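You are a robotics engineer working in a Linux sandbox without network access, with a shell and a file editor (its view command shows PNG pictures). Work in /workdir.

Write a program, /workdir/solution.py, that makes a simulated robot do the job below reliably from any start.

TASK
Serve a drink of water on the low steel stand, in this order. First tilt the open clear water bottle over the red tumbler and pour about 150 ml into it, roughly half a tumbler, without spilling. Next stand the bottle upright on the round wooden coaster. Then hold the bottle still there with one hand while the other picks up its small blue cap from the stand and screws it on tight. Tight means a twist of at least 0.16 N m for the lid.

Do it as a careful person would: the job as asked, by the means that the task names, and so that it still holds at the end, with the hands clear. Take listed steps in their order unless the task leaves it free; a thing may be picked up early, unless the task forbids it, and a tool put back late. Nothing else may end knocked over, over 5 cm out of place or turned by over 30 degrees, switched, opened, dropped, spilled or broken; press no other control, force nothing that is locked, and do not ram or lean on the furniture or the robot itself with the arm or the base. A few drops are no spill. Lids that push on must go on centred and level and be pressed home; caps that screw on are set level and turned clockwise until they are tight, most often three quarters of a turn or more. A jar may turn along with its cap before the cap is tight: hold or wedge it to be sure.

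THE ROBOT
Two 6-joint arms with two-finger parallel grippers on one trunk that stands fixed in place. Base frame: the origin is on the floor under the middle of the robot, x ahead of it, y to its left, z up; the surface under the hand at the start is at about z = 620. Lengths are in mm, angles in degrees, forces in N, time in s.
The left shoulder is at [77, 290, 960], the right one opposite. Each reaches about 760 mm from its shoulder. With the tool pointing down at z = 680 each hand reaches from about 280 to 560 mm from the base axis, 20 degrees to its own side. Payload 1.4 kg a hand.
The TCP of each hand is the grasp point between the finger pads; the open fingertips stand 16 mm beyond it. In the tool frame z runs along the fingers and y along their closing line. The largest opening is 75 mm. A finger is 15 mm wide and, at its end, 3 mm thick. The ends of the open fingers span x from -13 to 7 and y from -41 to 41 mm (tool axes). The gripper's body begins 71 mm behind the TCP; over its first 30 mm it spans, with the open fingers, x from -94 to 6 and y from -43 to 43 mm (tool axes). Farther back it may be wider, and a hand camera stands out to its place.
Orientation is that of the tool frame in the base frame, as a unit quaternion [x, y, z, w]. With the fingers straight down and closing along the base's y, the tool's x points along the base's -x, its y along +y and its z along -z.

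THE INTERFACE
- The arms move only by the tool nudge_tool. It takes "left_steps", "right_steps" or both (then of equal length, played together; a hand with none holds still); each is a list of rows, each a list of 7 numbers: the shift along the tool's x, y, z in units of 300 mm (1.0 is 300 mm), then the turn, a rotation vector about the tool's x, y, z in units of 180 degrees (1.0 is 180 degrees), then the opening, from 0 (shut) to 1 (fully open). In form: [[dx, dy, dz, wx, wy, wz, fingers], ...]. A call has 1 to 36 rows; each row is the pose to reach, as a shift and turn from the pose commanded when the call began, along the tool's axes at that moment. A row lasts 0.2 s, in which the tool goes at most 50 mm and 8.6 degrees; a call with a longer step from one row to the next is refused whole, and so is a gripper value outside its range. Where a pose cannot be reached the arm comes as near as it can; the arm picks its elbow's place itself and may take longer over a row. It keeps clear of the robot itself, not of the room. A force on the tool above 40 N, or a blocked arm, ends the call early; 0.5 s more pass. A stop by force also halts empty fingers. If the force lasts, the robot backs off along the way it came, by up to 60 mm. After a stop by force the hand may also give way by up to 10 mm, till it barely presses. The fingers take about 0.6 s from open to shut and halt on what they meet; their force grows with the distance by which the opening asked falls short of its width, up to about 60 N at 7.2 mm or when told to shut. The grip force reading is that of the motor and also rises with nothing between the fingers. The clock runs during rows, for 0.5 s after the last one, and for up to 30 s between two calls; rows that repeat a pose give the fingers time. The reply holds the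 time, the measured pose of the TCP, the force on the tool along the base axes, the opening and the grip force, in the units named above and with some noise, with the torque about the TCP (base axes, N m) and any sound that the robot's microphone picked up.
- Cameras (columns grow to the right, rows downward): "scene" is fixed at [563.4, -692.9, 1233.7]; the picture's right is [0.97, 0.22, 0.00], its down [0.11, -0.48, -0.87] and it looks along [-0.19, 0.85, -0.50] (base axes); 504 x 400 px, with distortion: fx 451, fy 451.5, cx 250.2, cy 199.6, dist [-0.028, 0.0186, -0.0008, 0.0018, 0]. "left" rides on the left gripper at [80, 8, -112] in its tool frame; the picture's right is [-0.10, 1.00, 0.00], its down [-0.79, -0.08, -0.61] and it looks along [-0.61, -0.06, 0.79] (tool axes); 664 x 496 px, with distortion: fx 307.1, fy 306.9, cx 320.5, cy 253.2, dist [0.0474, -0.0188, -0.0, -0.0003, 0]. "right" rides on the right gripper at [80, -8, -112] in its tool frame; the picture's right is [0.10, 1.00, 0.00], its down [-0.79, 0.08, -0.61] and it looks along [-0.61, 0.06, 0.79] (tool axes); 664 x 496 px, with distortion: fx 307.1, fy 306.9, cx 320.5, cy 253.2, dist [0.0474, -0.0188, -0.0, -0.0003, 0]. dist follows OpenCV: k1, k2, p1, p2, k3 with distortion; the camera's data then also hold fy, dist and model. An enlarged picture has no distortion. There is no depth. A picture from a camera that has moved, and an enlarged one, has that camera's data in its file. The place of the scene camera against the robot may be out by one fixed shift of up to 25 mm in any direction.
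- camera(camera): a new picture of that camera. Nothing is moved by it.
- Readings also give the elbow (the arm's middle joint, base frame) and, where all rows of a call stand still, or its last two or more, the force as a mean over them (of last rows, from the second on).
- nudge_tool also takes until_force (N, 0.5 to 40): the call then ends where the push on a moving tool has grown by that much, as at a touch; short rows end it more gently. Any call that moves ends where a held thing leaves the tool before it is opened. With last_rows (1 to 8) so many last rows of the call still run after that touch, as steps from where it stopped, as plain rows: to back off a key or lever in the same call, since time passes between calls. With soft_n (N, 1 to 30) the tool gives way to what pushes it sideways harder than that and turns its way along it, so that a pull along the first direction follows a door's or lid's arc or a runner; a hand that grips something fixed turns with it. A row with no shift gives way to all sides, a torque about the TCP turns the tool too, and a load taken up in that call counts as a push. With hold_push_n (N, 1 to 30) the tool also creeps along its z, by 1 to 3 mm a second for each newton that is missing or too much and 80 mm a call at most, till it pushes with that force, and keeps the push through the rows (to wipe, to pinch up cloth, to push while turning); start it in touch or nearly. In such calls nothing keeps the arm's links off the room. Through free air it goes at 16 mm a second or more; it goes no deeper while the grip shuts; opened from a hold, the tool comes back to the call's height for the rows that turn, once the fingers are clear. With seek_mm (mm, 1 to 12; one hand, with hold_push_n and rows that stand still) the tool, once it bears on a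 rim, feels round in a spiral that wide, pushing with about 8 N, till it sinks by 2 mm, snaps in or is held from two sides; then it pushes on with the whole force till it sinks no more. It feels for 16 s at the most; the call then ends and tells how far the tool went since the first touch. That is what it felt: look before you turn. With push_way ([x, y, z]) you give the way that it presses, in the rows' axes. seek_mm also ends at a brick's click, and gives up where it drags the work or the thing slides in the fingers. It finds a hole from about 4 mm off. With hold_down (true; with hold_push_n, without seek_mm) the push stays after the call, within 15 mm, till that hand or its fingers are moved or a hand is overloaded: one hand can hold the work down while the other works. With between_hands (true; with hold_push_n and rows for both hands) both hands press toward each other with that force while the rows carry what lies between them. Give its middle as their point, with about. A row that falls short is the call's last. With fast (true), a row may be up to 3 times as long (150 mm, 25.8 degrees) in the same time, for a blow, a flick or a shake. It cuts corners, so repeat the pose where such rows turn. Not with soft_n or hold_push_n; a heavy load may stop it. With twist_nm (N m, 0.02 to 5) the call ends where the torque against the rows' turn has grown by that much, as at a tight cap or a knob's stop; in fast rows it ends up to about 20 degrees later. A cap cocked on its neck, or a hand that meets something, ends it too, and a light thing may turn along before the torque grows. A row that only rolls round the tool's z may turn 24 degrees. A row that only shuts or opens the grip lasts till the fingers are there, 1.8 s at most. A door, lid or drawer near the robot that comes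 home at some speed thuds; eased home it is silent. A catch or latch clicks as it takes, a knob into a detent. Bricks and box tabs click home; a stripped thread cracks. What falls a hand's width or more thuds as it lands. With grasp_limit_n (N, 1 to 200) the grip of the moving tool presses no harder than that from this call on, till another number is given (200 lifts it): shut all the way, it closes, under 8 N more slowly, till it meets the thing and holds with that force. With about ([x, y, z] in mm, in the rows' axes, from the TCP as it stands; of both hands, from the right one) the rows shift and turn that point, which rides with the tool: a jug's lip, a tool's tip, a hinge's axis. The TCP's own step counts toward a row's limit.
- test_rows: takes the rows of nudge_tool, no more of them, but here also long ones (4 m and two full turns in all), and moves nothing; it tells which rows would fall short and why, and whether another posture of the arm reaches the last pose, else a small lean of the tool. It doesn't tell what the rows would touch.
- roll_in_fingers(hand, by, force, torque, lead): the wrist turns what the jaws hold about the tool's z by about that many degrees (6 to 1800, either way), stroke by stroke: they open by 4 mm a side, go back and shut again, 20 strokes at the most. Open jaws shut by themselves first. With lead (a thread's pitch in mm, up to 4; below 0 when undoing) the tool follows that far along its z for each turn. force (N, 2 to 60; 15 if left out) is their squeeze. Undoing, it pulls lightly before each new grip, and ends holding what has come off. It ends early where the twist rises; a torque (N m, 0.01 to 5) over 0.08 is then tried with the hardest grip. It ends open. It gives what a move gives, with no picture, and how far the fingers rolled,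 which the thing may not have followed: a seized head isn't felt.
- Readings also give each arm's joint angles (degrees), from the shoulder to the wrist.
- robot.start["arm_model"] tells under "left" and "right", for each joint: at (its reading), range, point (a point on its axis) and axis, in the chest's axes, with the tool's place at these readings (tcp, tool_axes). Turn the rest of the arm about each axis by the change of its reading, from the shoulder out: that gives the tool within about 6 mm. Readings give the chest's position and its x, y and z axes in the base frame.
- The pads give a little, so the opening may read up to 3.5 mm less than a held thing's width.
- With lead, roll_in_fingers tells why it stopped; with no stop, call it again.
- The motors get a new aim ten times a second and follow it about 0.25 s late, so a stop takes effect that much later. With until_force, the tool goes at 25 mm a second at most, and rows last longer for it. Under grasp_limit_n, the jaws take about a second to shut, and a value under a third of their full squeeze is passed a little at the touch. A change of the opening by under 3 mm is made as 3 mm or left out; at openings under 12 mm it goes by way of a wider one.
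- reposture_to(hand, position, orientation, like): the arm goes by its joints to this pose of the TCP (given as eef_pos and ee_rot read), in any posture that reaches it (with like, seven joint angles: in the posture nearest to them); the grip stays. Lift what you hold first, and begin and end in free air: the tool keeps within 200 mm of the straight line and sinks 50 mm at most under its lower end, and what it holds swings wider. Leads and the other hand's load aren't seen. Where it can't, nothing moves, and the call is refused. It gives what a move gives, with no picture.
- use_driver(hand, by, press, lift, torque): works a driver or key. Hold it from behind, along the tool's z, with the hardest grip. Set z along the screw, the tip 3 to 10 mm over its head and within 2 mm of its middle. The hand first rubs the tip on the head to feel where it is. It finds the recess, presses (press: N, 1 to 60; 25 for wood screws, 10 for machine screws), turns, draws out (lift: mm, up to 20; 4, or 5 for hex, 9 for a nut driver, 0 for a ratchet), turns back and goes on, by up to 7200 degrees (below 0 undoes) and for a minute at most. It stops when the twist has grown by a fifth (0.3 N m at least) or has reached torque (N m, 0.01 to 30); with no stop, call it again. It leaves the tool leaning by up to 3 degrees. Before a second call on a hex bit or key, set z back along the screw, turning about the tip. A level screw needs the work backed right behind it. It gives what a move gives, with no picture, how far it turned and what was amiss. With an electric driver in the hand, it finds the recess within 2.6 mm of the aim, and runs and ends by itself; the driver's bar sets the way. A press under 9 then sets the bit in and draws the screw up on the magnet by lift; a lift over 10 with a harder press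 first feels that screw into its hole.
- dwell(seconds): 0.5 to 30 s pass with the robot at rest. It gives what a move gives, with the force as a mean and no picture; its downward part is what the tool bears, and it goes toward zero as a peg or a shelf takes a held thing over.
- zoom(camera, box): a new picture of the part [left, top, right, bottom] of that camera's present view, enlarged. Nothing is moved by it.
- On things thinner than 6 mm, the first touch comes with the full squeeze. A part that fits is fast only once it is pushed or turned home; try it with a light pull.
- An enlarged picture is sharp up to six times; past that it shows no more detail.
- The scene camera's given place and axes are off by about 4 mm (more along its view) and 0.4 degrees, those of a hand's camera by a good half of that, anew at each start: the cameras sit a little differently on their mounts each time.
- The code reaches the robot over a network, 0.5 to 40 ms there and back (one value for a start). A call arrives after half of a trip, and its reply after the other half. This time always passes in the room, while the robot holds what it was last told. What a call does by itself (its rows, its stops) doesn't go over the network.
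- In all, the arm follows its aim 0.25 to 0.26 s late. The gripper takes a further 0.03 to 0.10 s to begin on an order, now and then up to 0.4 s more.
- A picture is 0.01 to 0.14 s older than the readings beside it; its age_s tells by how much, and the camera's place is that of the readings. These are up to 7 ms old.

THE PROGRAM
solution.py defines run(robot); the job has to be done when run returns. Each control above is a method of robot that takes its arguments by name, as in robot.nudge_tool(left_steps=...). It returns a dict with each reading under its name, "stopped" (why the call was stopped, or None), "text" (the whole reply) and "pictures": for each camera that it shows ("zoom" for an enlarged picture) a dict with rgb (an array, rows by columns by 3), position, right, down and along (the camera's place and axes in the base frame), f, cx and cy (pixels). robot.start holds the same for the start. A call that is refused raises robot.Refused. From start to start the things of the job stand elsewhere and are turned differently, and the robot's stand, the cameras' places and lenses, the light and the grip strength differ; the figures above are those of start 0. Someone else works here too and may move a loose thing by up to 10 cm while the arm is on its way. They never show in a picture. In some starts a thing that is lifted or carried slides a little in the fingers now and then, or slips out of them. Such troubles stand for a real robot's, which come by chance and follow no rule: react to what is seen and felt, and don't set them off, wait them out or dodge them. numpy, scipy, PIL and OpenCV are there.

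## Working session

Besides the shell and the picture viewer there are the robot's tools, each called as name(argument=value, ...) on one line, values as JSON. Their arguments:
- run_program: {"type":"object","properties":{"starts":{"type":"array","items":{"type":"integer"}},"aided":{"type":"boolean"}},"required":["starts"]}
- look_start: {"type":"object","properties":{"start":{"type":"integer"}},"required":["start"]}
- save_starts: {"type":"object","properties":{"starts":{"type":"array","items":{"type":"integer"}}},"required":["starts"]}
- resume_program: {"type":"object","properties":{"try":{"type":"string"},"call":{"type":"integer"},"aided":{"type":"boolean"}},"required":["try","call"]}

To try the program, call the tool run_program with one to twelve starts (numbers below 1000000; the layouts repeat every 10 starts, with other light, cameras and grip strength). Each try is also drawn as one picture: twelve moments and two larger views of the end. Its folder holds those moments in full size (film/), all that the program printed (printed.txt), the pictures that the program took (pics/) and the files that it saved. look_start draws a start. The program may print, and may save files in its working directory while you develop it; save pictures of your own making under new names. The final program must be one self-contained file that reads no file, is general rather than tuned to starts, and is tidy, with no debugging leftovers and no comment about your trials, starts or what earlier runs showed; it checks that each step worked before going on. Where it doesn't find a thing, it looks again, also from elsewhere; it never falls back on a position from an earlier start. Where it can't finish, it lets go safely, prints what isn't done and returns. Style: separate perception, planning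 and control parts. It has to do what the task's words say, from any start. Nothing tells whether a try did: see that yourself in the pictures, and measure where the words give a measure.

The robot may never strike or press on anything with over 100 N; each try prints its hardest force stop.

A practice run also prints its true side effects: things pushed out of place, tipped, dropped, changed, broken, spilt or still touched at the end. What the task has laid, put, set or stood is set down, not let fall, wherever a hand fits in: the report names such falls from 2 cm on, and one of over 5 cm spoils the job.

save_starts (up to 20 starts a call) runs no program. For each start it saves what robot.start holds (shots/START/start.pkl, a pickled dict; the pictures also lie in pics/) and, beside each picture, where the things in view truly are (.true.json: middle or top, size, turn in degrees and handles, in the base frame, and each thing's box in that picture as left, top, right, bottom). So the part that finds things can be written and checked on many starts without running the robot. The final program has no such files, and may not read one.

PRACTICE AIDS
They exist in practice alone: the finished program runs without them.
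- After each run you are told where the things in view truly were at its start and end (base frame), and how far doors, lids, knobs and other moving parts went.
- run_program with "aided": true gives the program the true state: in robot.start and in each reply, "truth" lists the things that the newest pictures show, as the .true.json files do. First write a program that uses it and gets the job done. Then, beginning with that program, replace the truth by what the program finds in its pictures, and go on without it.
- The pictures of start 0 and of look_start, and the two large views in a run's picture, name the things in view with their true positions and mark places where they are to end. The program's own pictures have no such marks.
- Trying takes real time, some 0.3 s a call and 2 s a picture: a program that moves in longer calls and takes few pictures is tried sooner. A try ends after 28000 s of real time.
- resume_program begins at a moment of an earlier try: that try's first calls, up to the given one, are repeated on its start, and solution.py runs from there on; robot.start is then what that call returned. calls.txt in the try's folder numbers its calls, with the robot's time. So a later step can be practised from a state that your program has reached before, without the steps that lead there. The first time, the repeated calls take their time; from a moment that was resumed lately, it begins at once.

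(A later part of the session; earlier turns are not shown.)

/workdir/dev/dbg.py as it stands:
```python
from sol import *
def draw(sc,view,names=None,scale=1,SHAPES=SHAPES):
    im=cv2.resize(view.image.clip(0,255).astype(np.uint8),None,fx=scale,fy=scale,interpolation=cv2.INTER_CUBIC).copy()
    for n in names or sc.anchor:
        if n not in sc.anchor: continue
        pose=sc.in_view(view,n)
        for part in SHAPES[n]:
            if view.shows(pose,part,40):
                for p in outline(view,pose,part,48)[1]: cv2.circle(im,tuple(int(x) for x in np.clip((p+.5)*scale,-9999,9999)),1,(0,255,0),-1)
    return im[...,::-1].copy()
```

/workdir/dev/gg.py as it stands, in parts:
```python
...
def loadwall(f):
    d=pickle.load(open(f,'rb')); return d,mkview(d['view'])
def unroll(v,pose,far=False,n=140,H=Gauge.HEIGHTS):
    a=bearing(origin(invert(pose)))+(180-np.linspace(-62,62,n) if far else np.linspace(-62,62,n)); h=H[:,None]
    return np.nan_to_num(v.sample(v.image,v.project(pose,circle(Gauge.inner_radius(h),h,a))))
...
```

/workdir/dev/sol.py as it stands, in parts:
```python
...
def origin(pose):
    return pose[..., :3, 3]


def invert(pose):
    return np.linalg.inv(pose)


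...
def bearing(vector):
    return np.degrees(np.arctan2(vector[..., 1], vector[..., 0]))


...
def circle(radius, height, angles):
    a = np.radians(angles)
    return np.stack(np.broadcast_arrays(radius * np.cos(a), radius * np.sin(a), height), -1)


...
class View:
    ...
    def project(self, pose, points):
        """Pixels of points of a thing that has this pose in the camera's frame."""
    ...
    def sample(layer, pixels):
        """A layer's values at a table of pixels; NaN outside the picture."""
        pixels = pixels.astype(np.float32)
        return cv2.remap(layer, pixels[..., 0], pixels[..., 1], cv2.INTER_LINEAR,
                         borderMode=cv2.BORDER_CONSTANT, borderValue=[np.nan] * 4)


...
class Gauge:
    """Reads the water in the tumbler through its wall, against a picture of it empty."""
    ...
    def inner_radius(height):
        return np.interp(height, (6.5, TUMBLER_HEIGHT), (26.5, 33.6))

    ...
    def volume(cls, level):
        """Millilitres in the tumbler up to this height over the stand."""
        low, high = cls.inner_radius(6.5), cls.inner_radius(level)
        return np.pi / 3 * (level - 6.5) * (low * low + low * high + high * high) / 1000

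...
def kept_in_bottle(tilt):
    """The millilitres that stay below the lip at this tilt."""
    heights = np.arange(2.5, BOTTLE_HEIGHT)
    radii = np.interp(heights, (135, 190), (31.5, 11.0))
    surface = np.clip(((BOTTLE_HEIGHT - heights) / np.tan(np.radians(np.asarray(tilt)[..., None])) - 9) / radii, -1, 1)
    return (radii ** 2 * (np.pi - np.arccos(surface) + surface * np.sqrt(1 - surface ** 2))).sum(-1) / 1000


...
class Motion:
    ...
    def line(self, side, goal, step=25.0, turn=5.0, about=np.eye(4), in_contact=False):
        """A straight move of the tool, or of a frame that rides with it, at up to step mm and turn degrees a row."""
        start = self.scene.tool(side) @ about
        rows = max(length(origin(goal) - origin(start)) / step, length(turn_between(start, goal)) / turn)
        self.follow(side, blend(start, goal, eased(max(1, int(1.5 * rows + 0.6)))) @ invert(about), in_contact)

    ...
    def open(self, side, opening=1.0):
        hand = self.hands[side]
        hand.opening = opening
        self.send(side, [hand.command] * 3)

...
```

```bash
cd /workdir; cat src/f_job.py
```

```text
# ======================================================================================
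# The job
# ======================================================================================

class Worker:
    """What every step needs: finding things, and taking, carrying and leaving them."""

    LOOKOUTS = [
        ("right", shift(380, -200, 960) @ spin(2, 35) @ aimed(65)),
        ("left", shift(380, 230, 960) @ spin(2, -25) @ aimed(62)),
        ("right", shift(340, -120, 900) @ spin(2, 60) @ aimed(55)),
        ("left", shift(400, 230, 930) @ spin(2, 10) @ aimed(55)),
        ("right", shift(430, -220, 930) @ spin(2, 0) @ aimed(72)),
        ("left", shift(330, 200, 990) @ spin(2, -10) @ aimed(85)),
        ("right", shift(520, -180, 920) @ spin(2, 70) @ aimed(60)),
    ]
    # The squeeze that each thing is held with, and the least and the most that the opening then reads.
    GRIPS = {"bottle": (55, 52, 68), "cap": (28, 27, 35)}

    def __init__(self, robot):
        self.hands = {side: Hand(side, robot.start) for side in SIDES}
        self.scene = Scene(self.hands)
        self.eyes = Eyes(robot, self.scene)
        self.planner = Planner(self.scene)
        self.motion = Motion(robot, self.scene, self.planner)

    def find(self, names, at_least=1):
        """Look with the empty hands from one lookout after another, until these things have been seen."""
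        missing, looks = set(names), 0
        for side, pose in self.LOOKOUTS:
            if self.hands[side].opening == 0:
                continue
            with suppress(Trouble):
                self.motion.travel(side, pose)
            missing -= self.eyes.look(side, anywhere=missing)
            looks += 1
            if not missing and looks >= at_least:
                self.planner.note_places()
                return
        raise Trouble(f"the {' and the '.join(sorted(missing))} cannot be found")

    def reach(self, side, name, plan):
        """Bring the open hand to a thing through the planned stages, looking before each; gives the last pose."""
        scene, motion = self.scene, self.motion
        for _ in range(6):
            stages = plan()
            passed = [shift(*scene.foot(name)) @ stages[0]]
            motion.travel(side, passed[0])
            for index in range(1, len(stages)):
                seen = name in self.eyes.look(side, closely=[name])
                ahead = shift(*scene.foot(name)) @ stages[index - 1:]
                astray = length(origin(ahead[0]) - origin(scene.tool(side))) > (30 if index == 1 else 15)
                if not seen or astray or self.planner.slack(side, ahead[1:], [name]).min() < -3:
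                    break
                passed.append(ahead[1])
                motion.settle(side, passed[-1], step=15)
            else:
                return passed[-1]
            for pose in reversed(passed[:-1]):
                motion.line(side, pose, step=15)
            if not seen:
                self.find([name])
        raise Trouble(f"the {side} hand cannot get to the {name}")

    def holds(self, side, name):
        _, least, most = self.GRIPS[name]
        return self.hands[side].opening == 0 and least < self.hands[side].width < most

    def grasp(self, side, name):
        self.motion.shut(side, self.GRIPS[name][0])
        if not self.holds(side, name):
            raise Trouble(f"the fingers missed the {name}")

    def tool_for(self, name, pose):
        return pose @ invert(self.scene.local(name))

    def carry(self, name, pose, **how):
        """Bring a carried thing straight to a pose."""
        self.motion.settle(self.scene.holder[name], pose, about=self.scene.local(name), **how)

    def back_off(self, side):
        """Open a hand and take it back and up, clear of what was between its fingers."""
        self.motion.bear(side, 0)
        self.motion.open(side)
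        self.motion.line(side, self.planner.way_out(side), step=12)

    def withdraw(self, side):
        """Let go, and take the hand up to its first lookout."""
        pose = next(pose for lookout, pose in self.LOOKOUTS if lookout == side)
        if length(origin(pose) - origin(self.scene.tool(side))) > 30:
            self.back_off(side)
            self.motion.travel(side, pose)

    def watch(self, name, heights, elevations, plan):
        """Place the right camera to see a thing, clear of the left hand's poses that plan gives last."""
        for _ in range(4):
            planned, foot = plan(), self.scene.foot(name)
            self.motion.travel("right", self.planner.viewpoint(name, heights, elevations, planned[-1]))
            if name not in self.eyes.look("right", closely=[name]):
                self.find([name])
            elif length(self.scene.foot(name) - foot) < 25:
                return planned
        raise Trouble(f"the {name} cannot be kept in view")

    def check_stays(self, name, may_be_hidden=False):
        """Look with both hands at the carried bottle and at the thing it is brought to."""
        foot = self.scene.foot(name)
        self.eyes.look("left", names=["bottle", name])
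        seen = self.eyes.look("right", closely=[name, "bottle"], names=[name, "bottle"])
        if not (name in seen or may_be_hidden) or length(self.scene.foot(name) - foot) > 20:
            raise Trouble(f"the {name} is not where it was")


class Job(Worker):
    """The steps in their order. Each can be begun again from wherever it broke off."""

    TRIES = 5
    FULL_WEIGHT_N = 5.0
    SEATED, SCREWED_DOWN = 4.3, 6.8         # how far the cap's edge is below the mouth
    TIGHT_NM = 0.36                         # more twist than the cap takes while it runs free

    def __init__(self, robot):
        super().__init__(robot)
        self.refused = robot.Refused
        self.gauge, self.poured, self.steepest = None, 0.0, 56.0
        self.came_from = {}
        self.hold = None

    # ---- the bottle ----

    def take_bottle(self):
        """Have the bottle in the left hand, at carrying height."""
        scene, motion, hand = self.scene, self.motion, self.hands["left"]
        if not scene.carried("left"):
            motion.open("left")
            self.reach("left", "bottle", self.planner.bottle_stages)
            self.grasp("left", "bottle")
            scene.attach("bottle", "left")
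            self.came_from["bottle"] = scene.pose("bottle")
            self.eyes.look("left", names=["bottle"])
            hand.lift_at = transform(scene.local("bottle"), [(0, 0, 88)])[0]
            motion.bear("left", self.FULL_WEIGHT_N - self.poured / 100, shift(z=1) @ scene.tool("left"))
        above = shift(*scene.foot("bottle")[:2]) @ spin(2, bearing(scene.tool("left")[:3, 2]))
        for height in (TABLE + 20, CARRY_HEIGHT):
            if scene.foot("bottle")[2] < height - 10:
                self.carry("bottle", shift(z=height) @ above, tries=1, step=10)
                self.eyes.look("left", names=["bottle"])

    def pour(self):
        scene, motion = self.scene, self.motion

        def tilt_to(end, degrees_a_row):
            nonlocal tilt
            tilts = tilt + (end - tilt) * eased(max(2, int(1.5 * abs(end - tilt) / degrees_a_row)))
            motion.follow("left", self.tool_for("bottle", pouring(tumbler, direction, twist, tilts)))
            tilt = end

        def check_aim():
            nonlocal tumbler
            self.check_stays("tumbler")
            tumbler = scene.foot("tumbler")

        self.take_bottle()
        direction, twist, _ = self.watch("tumbler", (60, 30, 170), (18, 13, 24), self.planner.pour)
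        tumbler, tilt = scene.foot("tumbler"), 0.0
        motion.travel("left", self.tool_for("bottle", pouring(tumbler, direction, twist, tilt)))
        check_aim()
        try:
            for stage in (48, 56):
                tilt_to(stage, 3)
                check_aim()
            if not self.poured:
                self.gauge = Gauge(self.eyes, "right")
            while self.poured < SERVING_ML - 8:
                if self.steepest > 96:
                    raise Trouble("the bottle gives no more water")
                portion = np.clip(0.8 * (SERVING_ML - self.poured), 8, 35)
                self.steepest = tilt_that_keeps(kept_in_bottle(self.steepest) - portion)
                tilt_to(self.steepest, 0.5)
                motion.wait(5)
                wet, measured = self.gauge.read()
                self.poured = measured or self.poured + wet * (portion if self.poured else portion / 2)
                note("pour", tilt, wet, measured, self.poured)
                if self.poured >= SERVING_ML - 8:
                    tilt_to(tilt - 12, 3)
                    motion.wait(3)
                    self.poured = self.gauge.read()[1] or self.poured
                self.hands["left"].lift = self.FULL_WEIGHT_N - self.poured / 100
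                check_aim()
        except Trouble:
            if self.holds("left", "bottle") and tilt > 45:
                tilt_to(45, 3)
            raise
        tilt_to(0, 3)
        print(f"The tumbler holds about {self.poured:.0f} ml.")

    def stand_bottle(self):
        scene, motion = self.scene, self.motion

        def place(height=0.0):
            return shift(*scene.foot("coaster")[:2], COASTER_TOP + height) @ spin(2, azimuth)

        def plan():
            nonlocal azimuth
            azimuth, hold = self.planner.standing_on(origin(place()))
            return hold, self.tool_for("bottle", place(np.array([CARRY_HEIGHT - COASTER_TOP, 20, 5])))

        azimuth = 0.0
        self.take_bottle()
        hold, _ = self.watch("coaster", (10, 80), (28, 20, 38), plan)
        motion.travel("left", self.tool_for("bottle", place(CARRY_HEIGHT - COASTER_TOP)))
        self.check_stays("coaster")
        self.carry("bottle", place(15), step=10)
        self.check_stays("coaster", may_be_hidden=True)
        self.carry("bottle", place(7), step=4, tries=2)
        self.set_down("bottle", place())
        seen = self.eyes.look("right", closely=["bottle"], names=["coaster", "bottle"])
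        note("stood", scene.foot("bottle") - scene.foot("coaster"))
        if "bottle" not in seen or length((scene.foot("bottle") - scene.foot("coaster"))[:2]) > 13:
            self.back_off("left")
            raise Trouble("the bottle does not stand on the coaster's middle")
        self.hold = azimuth, hold

    def hold_bottle(self):
        """Hold the standing bottle and press it down lightly."""
        if self.holds("left", "bottle"):
            return
        azimuth, grip = self.hold
        stages = spin(2, azimuth) @ bottle_approach(grip)
        if length((self.scene.foot("bottle") - origin(self.scene.tool("left")))[:2]) > 25:
            self.reach("left", "bottle", lambda: stages)
        self.eyes.look("left", names=["bottle"])
        self.motion.settle("left", shift(*self.scene.foot("bottle")) @ stages[-1], step=6, turn=2)
        self.grasp("left", "bottle")
        self.hands["left"].lift_at = np.zeros(3)
        self.motion.bear("left", -8)

    def set_down(self, name, place):
        """Lower a thing the last bit, let what it stands on take its weight, and open the fingers."""
        side, tool = self.scene.holder[name], self.tool_for(name, place)
        self.motion.line(side, tool, step=4, in_contact=True)
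        self.motion.bear(side, 0, tool)
        self.scene.stand(name, origin(place)[2], 4)
        self.motion.open(side)

    # ---- the cap ----

    def take_cap(self):
        """Pick the cap up from the stand. The left hand keeps its hold unless it is in the way."""
        scene, motion = self.scene, self.motion
        motion.open("right", 0.7)
        try:
            above = self.reach("right", "cap", self.planner.cap_stages)
        except Trouble:
            self.withdraw("left")
            above = self.reach("right", "cap", self.planner.cap_stages)
        for depth in (8, 13, 17):
            motion.line("right", shift(z=-depth) @ above, in_contact=True)
        self.grasp("right", "cap")
        scene.attach("cap", "right")
        self.came_from["cap"] = scene.pose("cap")
        motion.line("right", shift(z=35) @ above, step=12)

    def mouth(self, azimuth=0.0):
        return shift(*self.scene.foot("bottle")) @ shift(z=MOUTH) @ spin(2, azimuth)

    def cap_at_neck(self):
        return length(self.scene.foot("cap") - origin(self.mouth())) < 20

    def cap_depth(self, seated):
        """How far a picture shows the cap down over the mouth; 0 unless it is centred on the neck."""
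        offset = self.eyes.look_at_neck(seated) or self.eyes.look_at_neck(seated)
        note("neck", np.array(offset), lean(self.scene.pose("cap")))
        return -offset.up if offset and abs(offset.aside) < 2 and abs(offset.nearer) < 7 else 0.0

    def lift_cap_off(self):
        """Pull gently on the held cap; gives whether it came free. One that the thread holds is left on."""
        self.motion.bear("right", 0)
        start = self.scene.tool("right")
        self.motion.line("right", shift(z=16) @ start, step=5, in_contact=True)
        note("pull", origin(self.scene.tool("right")) - origin(start))
        if self.scene.tool("right")[2, 3] > start[2, 3] + 7:
            return True
        self.motion.line("right", start, step=5, in_contact=True)
        self.leave_cap()
        return False

    def seat_cap(self, azimuth):
        """Hook the cap's near edge over the neck, push it across with a wiggle, and bring it level."""
        scene, motion, hand = self.scene, self.motion, self.hands["right"]

        def cap_at(ahead, aside, up, tilt):
            return mouth @ shift(ahead, aside, up) @ spin(1, -np.asarray(tilt, float))

        def ramp(rows, start, end):
            return np.interp(range(rows), (start[0], end[0]), (start[1], end[1]))

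        def wiggle(width, rows, fading):
            return np.sin(np.arange(rows) * np.pi / 4) * ramp(rows, (rows - 1 - fading, width), (rows - 1, 0))

        for farther in (0, 0, 3, -3, 5, -5):
            if self.cap_at_neck() and not self.lift_cap_off():
                return
            motion.travel("right", self.tool_for("cap", shift(z=25) @ self.mouth(azimuth)))
            self.eyes.look("right", closely=["bottle"], names=["bottle"])
            self.eyes.look_at_neck()
            self.carry("cap", shift(z=10) @ self.mouth(azimuth), within=1.0, step=8)
            if not self.eyes.look_at_neck():
                continue
            mouth, hand.lift_at = self.mouth(azimuth) @ shift(x=farther), origin(scene.local("cap"))
            self.carry("cap", cap_at(-3, 0, 5, 7), tries=2)
            motion.line("right", cap_at(-3, 0, -2, 7), step=3, about=scene.local("cap"), in_contact=True)
            hand.lift = -1.5
            across = cap_at(ramp(36, (0, -3), (16, 5)), wiggle(4, 36, 12), -2, 7)
            level = cap_at(ramp(24, (16, 5), (23, 2)), wiggle(2, 24, 8), -3, ramp(24, (0, 7), (14, 0)))
            for poses in (across, level):
                motion.follow("right", self.tool_for("cap", poses), in_contact=True)
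            if self.cap_depth(seated=False) > self.SEATED:
                return
        raise Trouble("the cap does not go on the neck")

    def leave_cap(self):
        """Open the fingers round the cap, which stays on the neck."""
        self.motion.bear("right", 0)
        self.scene.put("cap", shift(*self.scene.foot("cap")), (2, 2, 2, 1, 1))
        self.motion.open("right", 0.56)

    def grip_cap_again(self, grip):
        """Swing the open fingers back round the cap, centre them by sight, and shut them."""
        scene, motion = self.scene, self.motion
        for _ in range(4):
            motion.settle("right", shift(*scene.foot("cap")), tries=2, about=invert(grip))
            seen = self.eyes.look_at_neck(seated=True)
            off = scene.foot("cap") - origin(scene.tool("right") @ invert(grip))
            note("regrip", np.array(seen), off)
            if seen and length(off) < 2:
                break
        self.grasp("right", "cap")
        scene.attach("cap", "right")

    def turn_cap(self, azimuth, free_twists):
        """One clockwise stroke; gives whether the twist rose over that of the strokes before."""
        hand, centre, twists = self.hands["right"], self.scene.foot("cap"), []
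        hand.lift = -2
        for step, angle in enumerate(np.linspace(0, STROKE, 6)[1:]):
            pose = shift(*centre) @ spin(2, azimuth - angle)
            self.motion.line("right", pose, about=self.scene.local("cap"), in_contact=True)
            twists.append(hand.twist)
            if hand.twist - np.median([earlier[step] for earlier in free_twists] or [0.1]) > self.TIGHT_NM:
                note("tight", twists)
                return True
        note("stroke", twists, self.scene.foot("cap") - centre)
        free_twists.append(twists)
        return False

    def unscrew_cap(self, azimuth, grip):
        """Turn the held cap back until it comes off."""
        for _ in range(8):
            pose = shift(*self.scene.foot("cap")) @ spin(2, azimuth)
            self.motion.line("right", pose, about=self.scene.local("cap"), in_contact=True)
            if self.lift_cap_off():
                return
            self.grip_cap_again(spin(2, azimuth - STROKE) @ grip)
        raise Trouble("the cap is jammed")

    def close_bottle(self):
        scene = self.scene
        if not scene.carried("right") and not self.cap_at_neck():
            self.hold_bottle()
            self.take_cap()
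        self.hold_bottle()
        grip = cap_grip(lean(scene.tool("right")) - 90)
        azimuth, free_twists = self.planner.stroke_start(grip), []
        for _ in range(16):
            if scene.carried("right"):
                self.seat_cap(azimuth)
            if not scene.carried("right"):
                self.grip_cap_again(spin(2, azimuth) @ grip)
            resisted, depth = self.turn_cap(azimuth, free_twists), self.cap_depth(seated=True)
            if resisted and depth < self.SCREWED_DOWN:
                self.unscrew_cap(azimuth, grip)
            elif depth > self.SEATED:
                self.leave_cap()
                if resisted:
                    return
        raise Trouble("the cap does not get tight")

    # ---- the whole ----

    def clear_hands(self):
        for side in reversed(SIDES):
            self.withdraw(side)

    def recover(self):
        """Find out what has left the hands, and take an empty hand away from it."""
        scene = self.scene
        for side, name in (("left", "bottle"), ("right", "cap")):
            hand = self.hands[side]
            if hand.opening > 0 or self.holds(side, name):
                continue
            hand.lift = 0.0
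            self.motion.resynchronise(side)
            if name == "cap" and self.cap_at_neck():
                self.leave_cap()
                if self.eyes.look_at_neck(seated=True):
                    continue
            on_coaster = length((scene.foot(name) - scene.foot("coaster"))[:2]) < 45
            scene.stand(name, COASTER_TOP if on_coaster else TABLE, 15)
            self.back_off(side)

    def attempt(self, step):
        for tries_left in reversed(range(self.TRIES)):
            try:
                return step()
            except Trouble as trouble:
                note("TROUBLE", trouble)
                with suppress(Trouble):
                    self.recover()
                if not tries_left:
                    raise
                print(f"Trying again: {trouble}.")

    def let_go(self):
        """Set what the hands carry back where it came from, and take them away."""
        scene = self.scene
        for side in reversed(SIDES):
            with suppress(Trouble, self.refused):
                if scene.carried(side) == "cap" and self.cap_at_neck():
                    self.lift_cap_off()
                name = scene.carried(side)
                if name:
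                    place = self.came_from[name]
                    self.motion.travel(side, self.tool_for(name, shift(z=CARRY_HEIGHT - TABLE) @ place))
                    self.eyes.look(side, names=[name])
                    self.carry(name, shift(z=7) @ place, step=6)
                    self.set_down(name, place)
                self.back_off(side)

    def run(self):
        steps = [("finding the things", partial(self.find, THINGS, at_least=2)),
                 ("pouring the water", self.pour),
                 ("standing the bottle on the coaster", self.stand_bottle),
                 ("screwing the cap on", self.close_bottle),
                 ("taking the hands away", self.clear_hands)]
        for index, (_, step) in enumerate(steps):
            try:
                self.attempt(step)
            except (Trouble, self.refused) as trouble:
                self.let_go()
                print(f"Stopped: {trouble}. Not done: {', '.join(name for name, _ in steps[index:])}.")
                return
        print("Done: the water is poured, and the bottle stands on the coaster with its cap tight.")


def note(*_):
    pass


def run(robot):
    Job(robot).run()
```

```bash
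cd /workdir; cat dev/hook.py; cat dev/gg.py; ls dev; ls runs | tail -30
```

```text
# ---- development hook ----
import traceback
np.set_printoptions(precision=1,suppress=True,linewidth=200)
_LOG=open('log.txt','w'); _J={}
def _f(x):
    if isinstance(x,(float,np.floating)): return '%.2f'%x
    if isinstance(x,list): return '['+' '.join(map(_f,x))+']'
    return str(x)
def note(*a): print('%5.0f'%_J.get('t',0),*map(_f,a),file=_LOG,flush=True)
_NM={'water bottle':'bottle','tumbler':'tumbler','coaster':'coaster','lid':'cap'}
def _truth(r):
    for t in r.get('truth',[]):
        n=_NM.get(t['name'])
        if n:
            ref=_J.setdefault('ref',{}).setdefault(n,t['centre'])
            if n not in _J['job'].scene.holder and length(np.subtract(ref,t['centre']))>1.5: note('MOVED',n,np.subtract(t['centre'],ref),'tilt',t['tilt']); _J['ref'][n]=t['centre']
            if n in _J['job'].scene.holder: _J['ref'][n]=t['centre']
            _J['truth'][n]=t
class _Spy:
    def __init__(s,r): s._r=r; s.start=r.start; s.Refused=r.Refused; _J['n']=0; _J['truth']={}
    def __getattr__(s,k):
        f=getattr(s._r,k)
        def g(**kw):
            r=f(**kw); _J['n']+=1; _J['t']=r.get('time_s',_J.get('t',0)); _truth(r)
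            if r.get('stopped'): note('STOP',k,r['stopped'],'|',r['text'][:300].replace('\n',' '))
            elif k!='camera' and k!='zoom' and ('sound' in r['text'] or 'short' in r['text']): note('TEXT',[l for l in r['text'].split('\n') if 'sound' in l or 'short' in l])
            return r
        return g
def _wrap(cls,name,after):
    f=getattr(cls,name)
    def g(self,*a,**k):
        r=f(self,*a,**k); after(self,r,*a,**k); return r
    setattr(cls,name,g)
_H={'bottle':106.5,'tumbler':57.5,'coaster':2.2,'cap':6.3}
def _state(sc,names):
    out=[]
    for n in THINGS:
        if n in names and n in sc.anchor:
            c=transform(sc.pose(n),[(0,0,_H[n])])[0]; t=_J['truth'].get(n)
            out.append(n[:3]+(str(np.rint(c-t['centre']).astype(int)) if t else str(np.rint(c).astype(int)))+('%s/%.0f'%(t['tilt'] if t else '',lean(sc.pose(n))) if n in sc.holder else ''))
    return ' '.join(out)
import pickle
def _snap(sc): return dict(mean=sc.mean.copy(),cov=sc.cov.copy(),anchor=dict(sc.anchor),holder=dict(sc.holder),joints={k:h.joints for k,h in sc.hands.items()},last=dict(sc.last_joints))
_lk=Eyes.look
def _look(self,side,*a,**k):
    sc=self.scene; snap=_snap(sc); _J['pics']=[]; r=_lk(self,side,*a,**k); bad=any(n not in r for n in k.get('closely',()))
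    for n in r:
        t=_J['truth'].get(n)
        if t: bad|=length(transform(sc.pose(n),[(0,0,_H[n])])[0]-t['centre'])>9 or abs(lean(sc.pose(n))-t['tilt'])>3
    note('  look#%d'%_J['n'],side[0],_state(sc,r),'miss:'+','.join(n[:3] for n in k.get('names',THINGS) if n not in r),sc.error(side,sc.OFFSETS)[3:],sc.error(side,sc.PLAY)[3:5],'BAD' if bad else '')
    _dump('look',side=side,a=a,k=k,pics=[dict(p,rgb=cv2.imencode('.png',p['rgb'])[1]) for p in _J['pics']],truth=dict(_J['truth']),**snap)
    return r
Eyes.look=_look
_wrap(Eyes,'look_at_neck',lambda s,r,*a,**k: note('   at neck#%d'%_J['n'],_state(s.scene,['bottle','cap'])) if r else note('  NECK MISSED'))
_G='top rim rack arm coa tum bot cap trunk jt'.split()
_wrap(Planner,'choose',lambda s,b,slack,d,what: note('plan',what,[int(x) for x in b],','.join('%s%.0f'%(g,x) for g,x in zip(_G,slack[b]) if x<20)))
_wrap(Motion,'shut',lambda s,w,side,f: note('shut',side,s.hands[side].width))
import pickle
def _dump(tag,**d):
    pickle.dump(d,open('%s_%03d.pkl'%(tag,_J['n']),'wb'))
def _lite(v): return dict(side=v.side,rgb=v.rgb,focal=v.focal,centre=v.centre,distortion=v.distortion,mount=v.mount)
_vi=View.__init__
def _vinit(s,p,side,t): _vi(s,p,side,t); s.rgb=p['rgb']; _J['view']=s; _J.setdefault('pics',[]).append(p)
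View.__init__=_vinit
_fn=Eyes.fit_neck
def _fit_neck(s,view,seated):
    d=dict(view=_lite(view),seated=seated,truth=dict(_J['truth']),**_snap(s.scene))
    r=_fn(s,view,seated); _dump('neck',ok=r,**d); return r
Eyes.fit_neck=_fit_neck
_wrap(Gauge,'wall',lambda s,r: _dump('wall',view=_lite(_J['view']),pose=s.eyes.scene.in_view(_J['view'],'tumbler'),tilt=lean(s.eyes.scene.pose('bottle')),t=_J['t'],truth=dict(_J['truth'])))
def run(robot):
    try: _J['job']=Job(_Spy(robot)); _J['job'].run(); note('END')
    except Exception as e: note(traceback.format_exc()); print('FAILED',repr(e))
from nk import *
def loadwall(f):
    d=pickle.load(open(f,'rb')); return d,mkview(d['view'])
def unroll(v,pose,far=False,n=140,H=Gauge.HEIGHTS):
    a=bearing(origin(invert(pose)))+(180-np.linspace(-62,62,n) if far else np.linspace(-62,62,n)); h=H[:,None]
    return np.nan_to_num(v.sample(v.image,v.project(pose,circle(Gauge.inner_radius(h),h,a))))
if __name__=='__main__':
    rows=[]
    for run in sys.argv[1:]:
        ims=[]
        for f in sorted(glob.glob(run+'/wall*'))[:10]:
            d,v=loadwall(f); w=unroll(v,d['pose'],n=160)[::-1,:,::-1]; w=(w*min(3,200/np.percentile(w,99))).clip(0,255).astype(np.uint8).copy(); w=cv2.resize(w,(160,294))
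            for ml in (50,100,150,200):
                z=np.interp(ml,Gauge.volume(Gauge.HEIGHTS),Gauge.HEIGHTS); y=int((104-z)*3); cv2.line(w,(0,y),(8,y),(0,255,0),1)
            cv2.putText(w,'%s %.0f'%(run.split('start')[1],d['tilt']),(12,14),0,.5,(0,255,255),1); ims.append(w)
        rows.append(np.hstack(ims+[np.zeros_like(w)]*(10-len(ims))))
    cv2.imwrite('/tmp/m1.png',np.vstack(rows))
__pycache__
ak.py
build.py
cal1.py
cal2.pkl
cal2.py
cal3.py
capx.py
chk.py
chk2.py
ctl.py
dbg.py
ed.py
exp.py
gg.py
hook.py
id2.py
id_fit.py
ident.py
kin.py
lib.py
mont.py
nk.py
pourexp.py
pourexp_body.py
search0.py
sheet.py
sol.py
state.pkl
state2.pkl
t_find.py
t_neck.py
t_neck2.py
t_plan.py
top.py
util.py
v_neck.py
vis.py
032_start1
032_start12
032_start14
032_start16
032_start19
032_start20
032_start3
032_start5
032_start7
032_start8
033_start12
033_start14
033_start16
033_start19
033_start20
033_start3
033_start5
033_start7
033_start8
034_start14
034_start3
034_start5
034_start8
035_start12
035_start14
035_start16
035_start19
035_start3
035_start5
035_start8
```

```bash
cd /workdir; cat dev/nk.py | head -30; cat > dev/gv.py <<'E'
from gg import *
rows=[]
for run in sys.argv[1:]:
    ims=[]
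    fs=sorted(glob.glob(run+'/wall*'))
    for f in fs[:24]:
        d,v=loadwall(f); w=unroll(v,d['pose'],n=80)[::-1,:,::-1]; w=(w*min(3,200/np.percentile(w,99))).clip(0,255).astype(np.uint8).copy(); w=cv2.resize(w,(80,294))
        for ml in (50,100,150,200):
            z=np.interp(ml,Gauge.volume(Gauge.HEIGHTS),Gauge.HEIGHTS); y=int((104-z)*3); cv2.line(w,(0,y),(6,y),(0,255,0),1)
        cv2.putText(w,'%.1f'%(d['tilt']),(10,14),0,.4,(0,255,255),1); ims.append(w)
    rows.append(np.hstack(ims+[np.zeros_like(w)]*(24-len(ims))))
cv2.imwrite('/tmp/m1.png',np.vstack(rows))
E
cd dev; python3 gv.py ../runs/035_start{3,8,12,19}
```

```text
import sys,pickle,glob; sys.path.insert(0,'/workdir/dev')
from sol import *
from dbg import draw
np.set_printoptions(precision=1,suppress=True,linewidth=200)
def mkview(d):
    v=View(dict(rgb=d['rgb'],f=d['focal'][0],fy=d['focal'][1],cx=d['centre'][0]+.5,cy=d['centre'][1]+.5,dist=d['distortion'],right=[1,0,0],down=[0,1,0],along=[0,0,1],position=[0,0,0]),d['side'],np.eye(4)); v.mount=d['mount']; return v
class H:
    def __init__(s,p): s.pose=p; s.joints=np.zeros(6)
def load(f):
    d=pickle.load(open(f,'rb')); sc=Scene({k:H(p) for k,p in d['poses'].items()})
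    sc.mean,sc.cov,sc.anchor,sc.holder=d['mean'],d['cov'],d['anchor'],d['holder']
    return d,sc,mkview(d['view'])
def sheet(ims,out,cols=5,w=332):
    h=int(w*ims[0].shape[0]/ims[0].shape[1]); rows=-(-len(ims)//cols); M=np.zeros((h*rows,w*cols,3),np.uint8)
    for i,im in enumerate(ims): M[i//cols*h:(i//cols+1)*h,i%cols*w:(i%cols+1)*w]=cv2.resize(im,(w,h),interpolation=cv2.INTER_AREA)
    cv2.imwrite(out,M)
def label(im,t,y=30): cv2.putText(im,t,(5,y),0,0.9,(0,255,255),2); return im
if __name__=='__main__':
    ims=[]
    for f in sys.argv[1:]:
        d,sc,v=load(f); ok=Eyes(None,sc).fit_neck(v)
        ims.append(label(draw(sc,v,['cap','bottle']),f[9:].replace('neck_','')[:-4]+' %d'%ok))
    sheet(ims,'/tmp/m1.png',4,415)
```

View /tmp/m1.png

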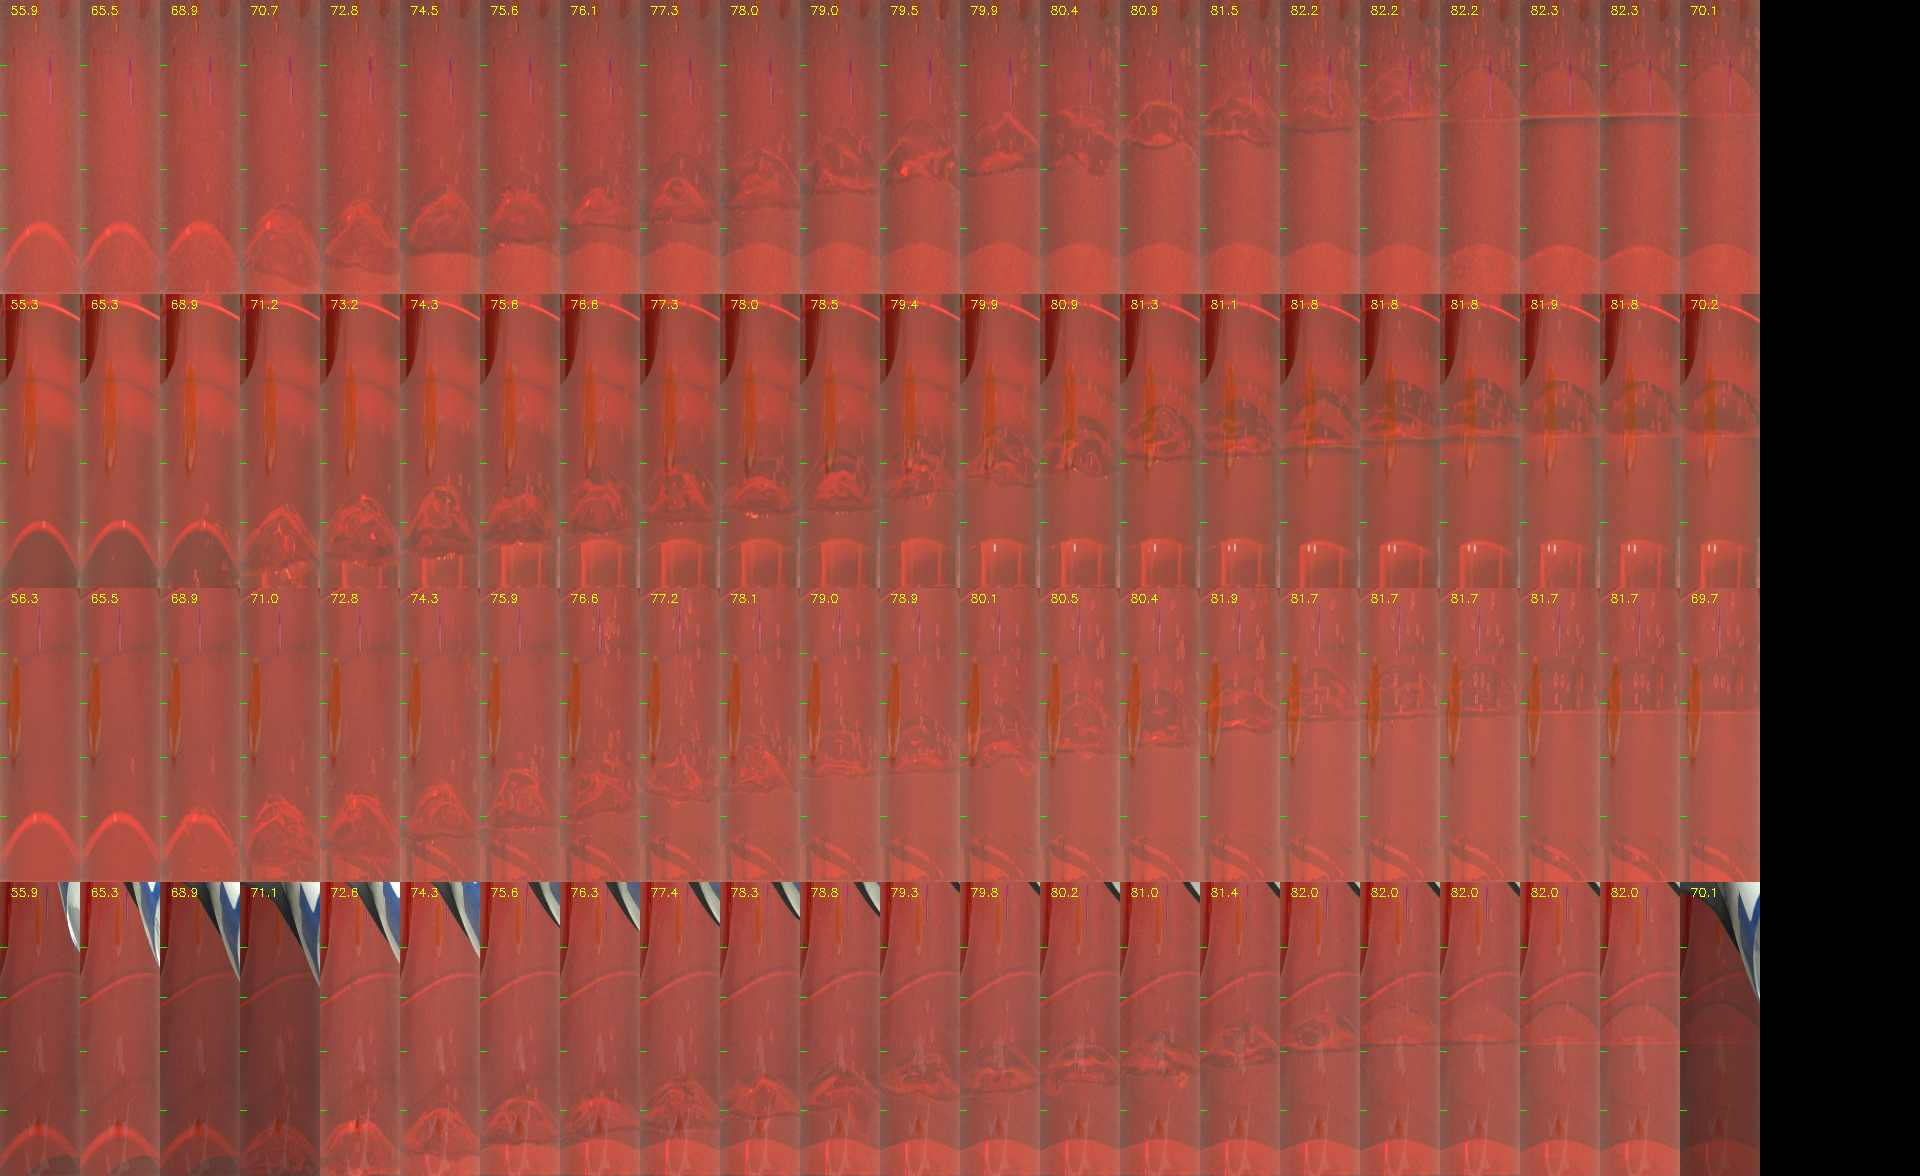

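```bash
cd /workdir/dev; cat > g2.py <<'E'
from gg import *
print([(t,round(float(kept_in_bottle(t)))) for t in (40,48,56,62,65,68,70,72,75,78,80,82,85,88,90)])
H=np.arange(4.0,104.0,0.5)
def wall(v,pose):
    a=bearing(origin(invert(pose)))+np.linspace(-50,50,96); h=H[:,None]
    w=np.log(np.nan_to_num(v.sample(v.image,v.project(pose,circle(Gauge.inner_radius(h),h,a))))[...,0]+8)
    return cv2.GaussianBlur(w,(0,0),2,sigmaY=0.8)-cv2.GaussianBlur(w,(0,0),2,sigmaY=4)
data={}
for run in sorted(glob.glob('../runs/035_start*')):
    L=[]
    for f in sorted(glob.glob(run+'/wall*')):
        d,v=loadwall(f); L.append(dict(tilt=d['tilt'],t=d['t'],raw=unroll(v,d['pose'],n=120,H=H),w=wall(v,d['pose']),elev=origin(invert(d['pose'])),tt=d['truth']['bottle']['tilt']))
    data[run.split('start')[1]]=L; print(run,len(L),L[0]['elev'],np.array([l['tilt']-l['tt'] for l in L]))
pickle.dump(data,open('/tmp/walls.pkl','wb'))
rows=[]
for k,L in data.items():
    ims=[]
    for i,l in enumerate(L[1:23],1):
        n=np.min([cv2.GaussianBlur(np.abs(l['w']-e['w']),(0,0),4,sigmaY=1.5) for e in L[:i]],0)
        ims.append(cv2.resize((n*255/0.03).clip(0,255).astype(np.uint8)[::-1],(80,170)))
    rows.append(np.hstack(ims+[np.zeros_like(ims[0])]*(22-len(ims))))
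cv2.imwrite('/tmp/m1.png',np.vstack(rows))
E
python3 g2.py
```

```text
[(40, 505), (48, 504), (56, 502), (62, 499), (65, 494), (68, 485), (70, 477), (72, 467), (75, 446), (78, 413), (80, 380), (82, 339), (85, 271), (88, 201), (90, 155)]
../runs/035_start12 22 [-181.1 -327.4  183.9] [ 0.3  0.5 -0.1  0.  -0.2  0.3 -0.1 -0.4  0.2  0.1 -0.  -0.1  0.1 -0.5 -0.6 -0.1 -0.3 -0.3 -0.3 -0.3 -0.3 -0.3]
../runs/035_start14 22 [-178.2 -324.2  179.1] [ 0.7  0.4 -0.   0.3  0.7  0.1  0.5 -0.3  0.5 -0.2 -0.3  0.5  0.8  0.4  0.9  0.4  1.2  1.1  1.1  1.1  1.1  0.9]
../runs/035_start16 22 [-177.5 -321.8  177.9] [-0.4  0.1 -0.1  0.1 -0.2  0.1 -0.2 -0.4 -0.4 -0.3 -0.2  0.2  0.1 -0.4  0.4 -0.6 -0.3 -0.3 -0.3 -0.3 -0.1 -0.1]
../runs/035_start19 22 [-286.1 -354.2  165. ] [1.9 2.3 2.9 2.1 2.6 2.3 1.6 2.3 2.4 2.3 1.8 1.3 1.8 2.2 2.  1.4 2.  2.  2.  2.  2.  1.1]
../runs/035_start3 22 [-308.6 -194.6  183.6] [-0.1 -0.5 -0.1 -0.3 -0.2 -0.5 -0.4  0.1  0.3  0.   0.  -0.5 -0.1  0.4 -0.1  0.5  0.2  0.2  0.2  0.3  0.3  0.1]
../runs/035_start5 22 [-311.  -198.2  181.1] [-0.1  0.3 -0.  -0.   0.2  0.1 -0.7 -1.  -0.3 -0.1 -0.8 -0.7  0.1 -0.8 -0.1 -0.8 -0.2 -0.2 -0.2 -0.2 -0.2 -0.3]
../runs/035_start8 22 [  77.8 -356.8  179. ] [ 0.3  0.3 -0.1  0.2  0.2  0.3  0.6  0.6  0.3  1.   0.5  0.4  0.9  0.9  0.3  1.1  0.8  0.8  0.8  0.9  0.8  0.2]
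```

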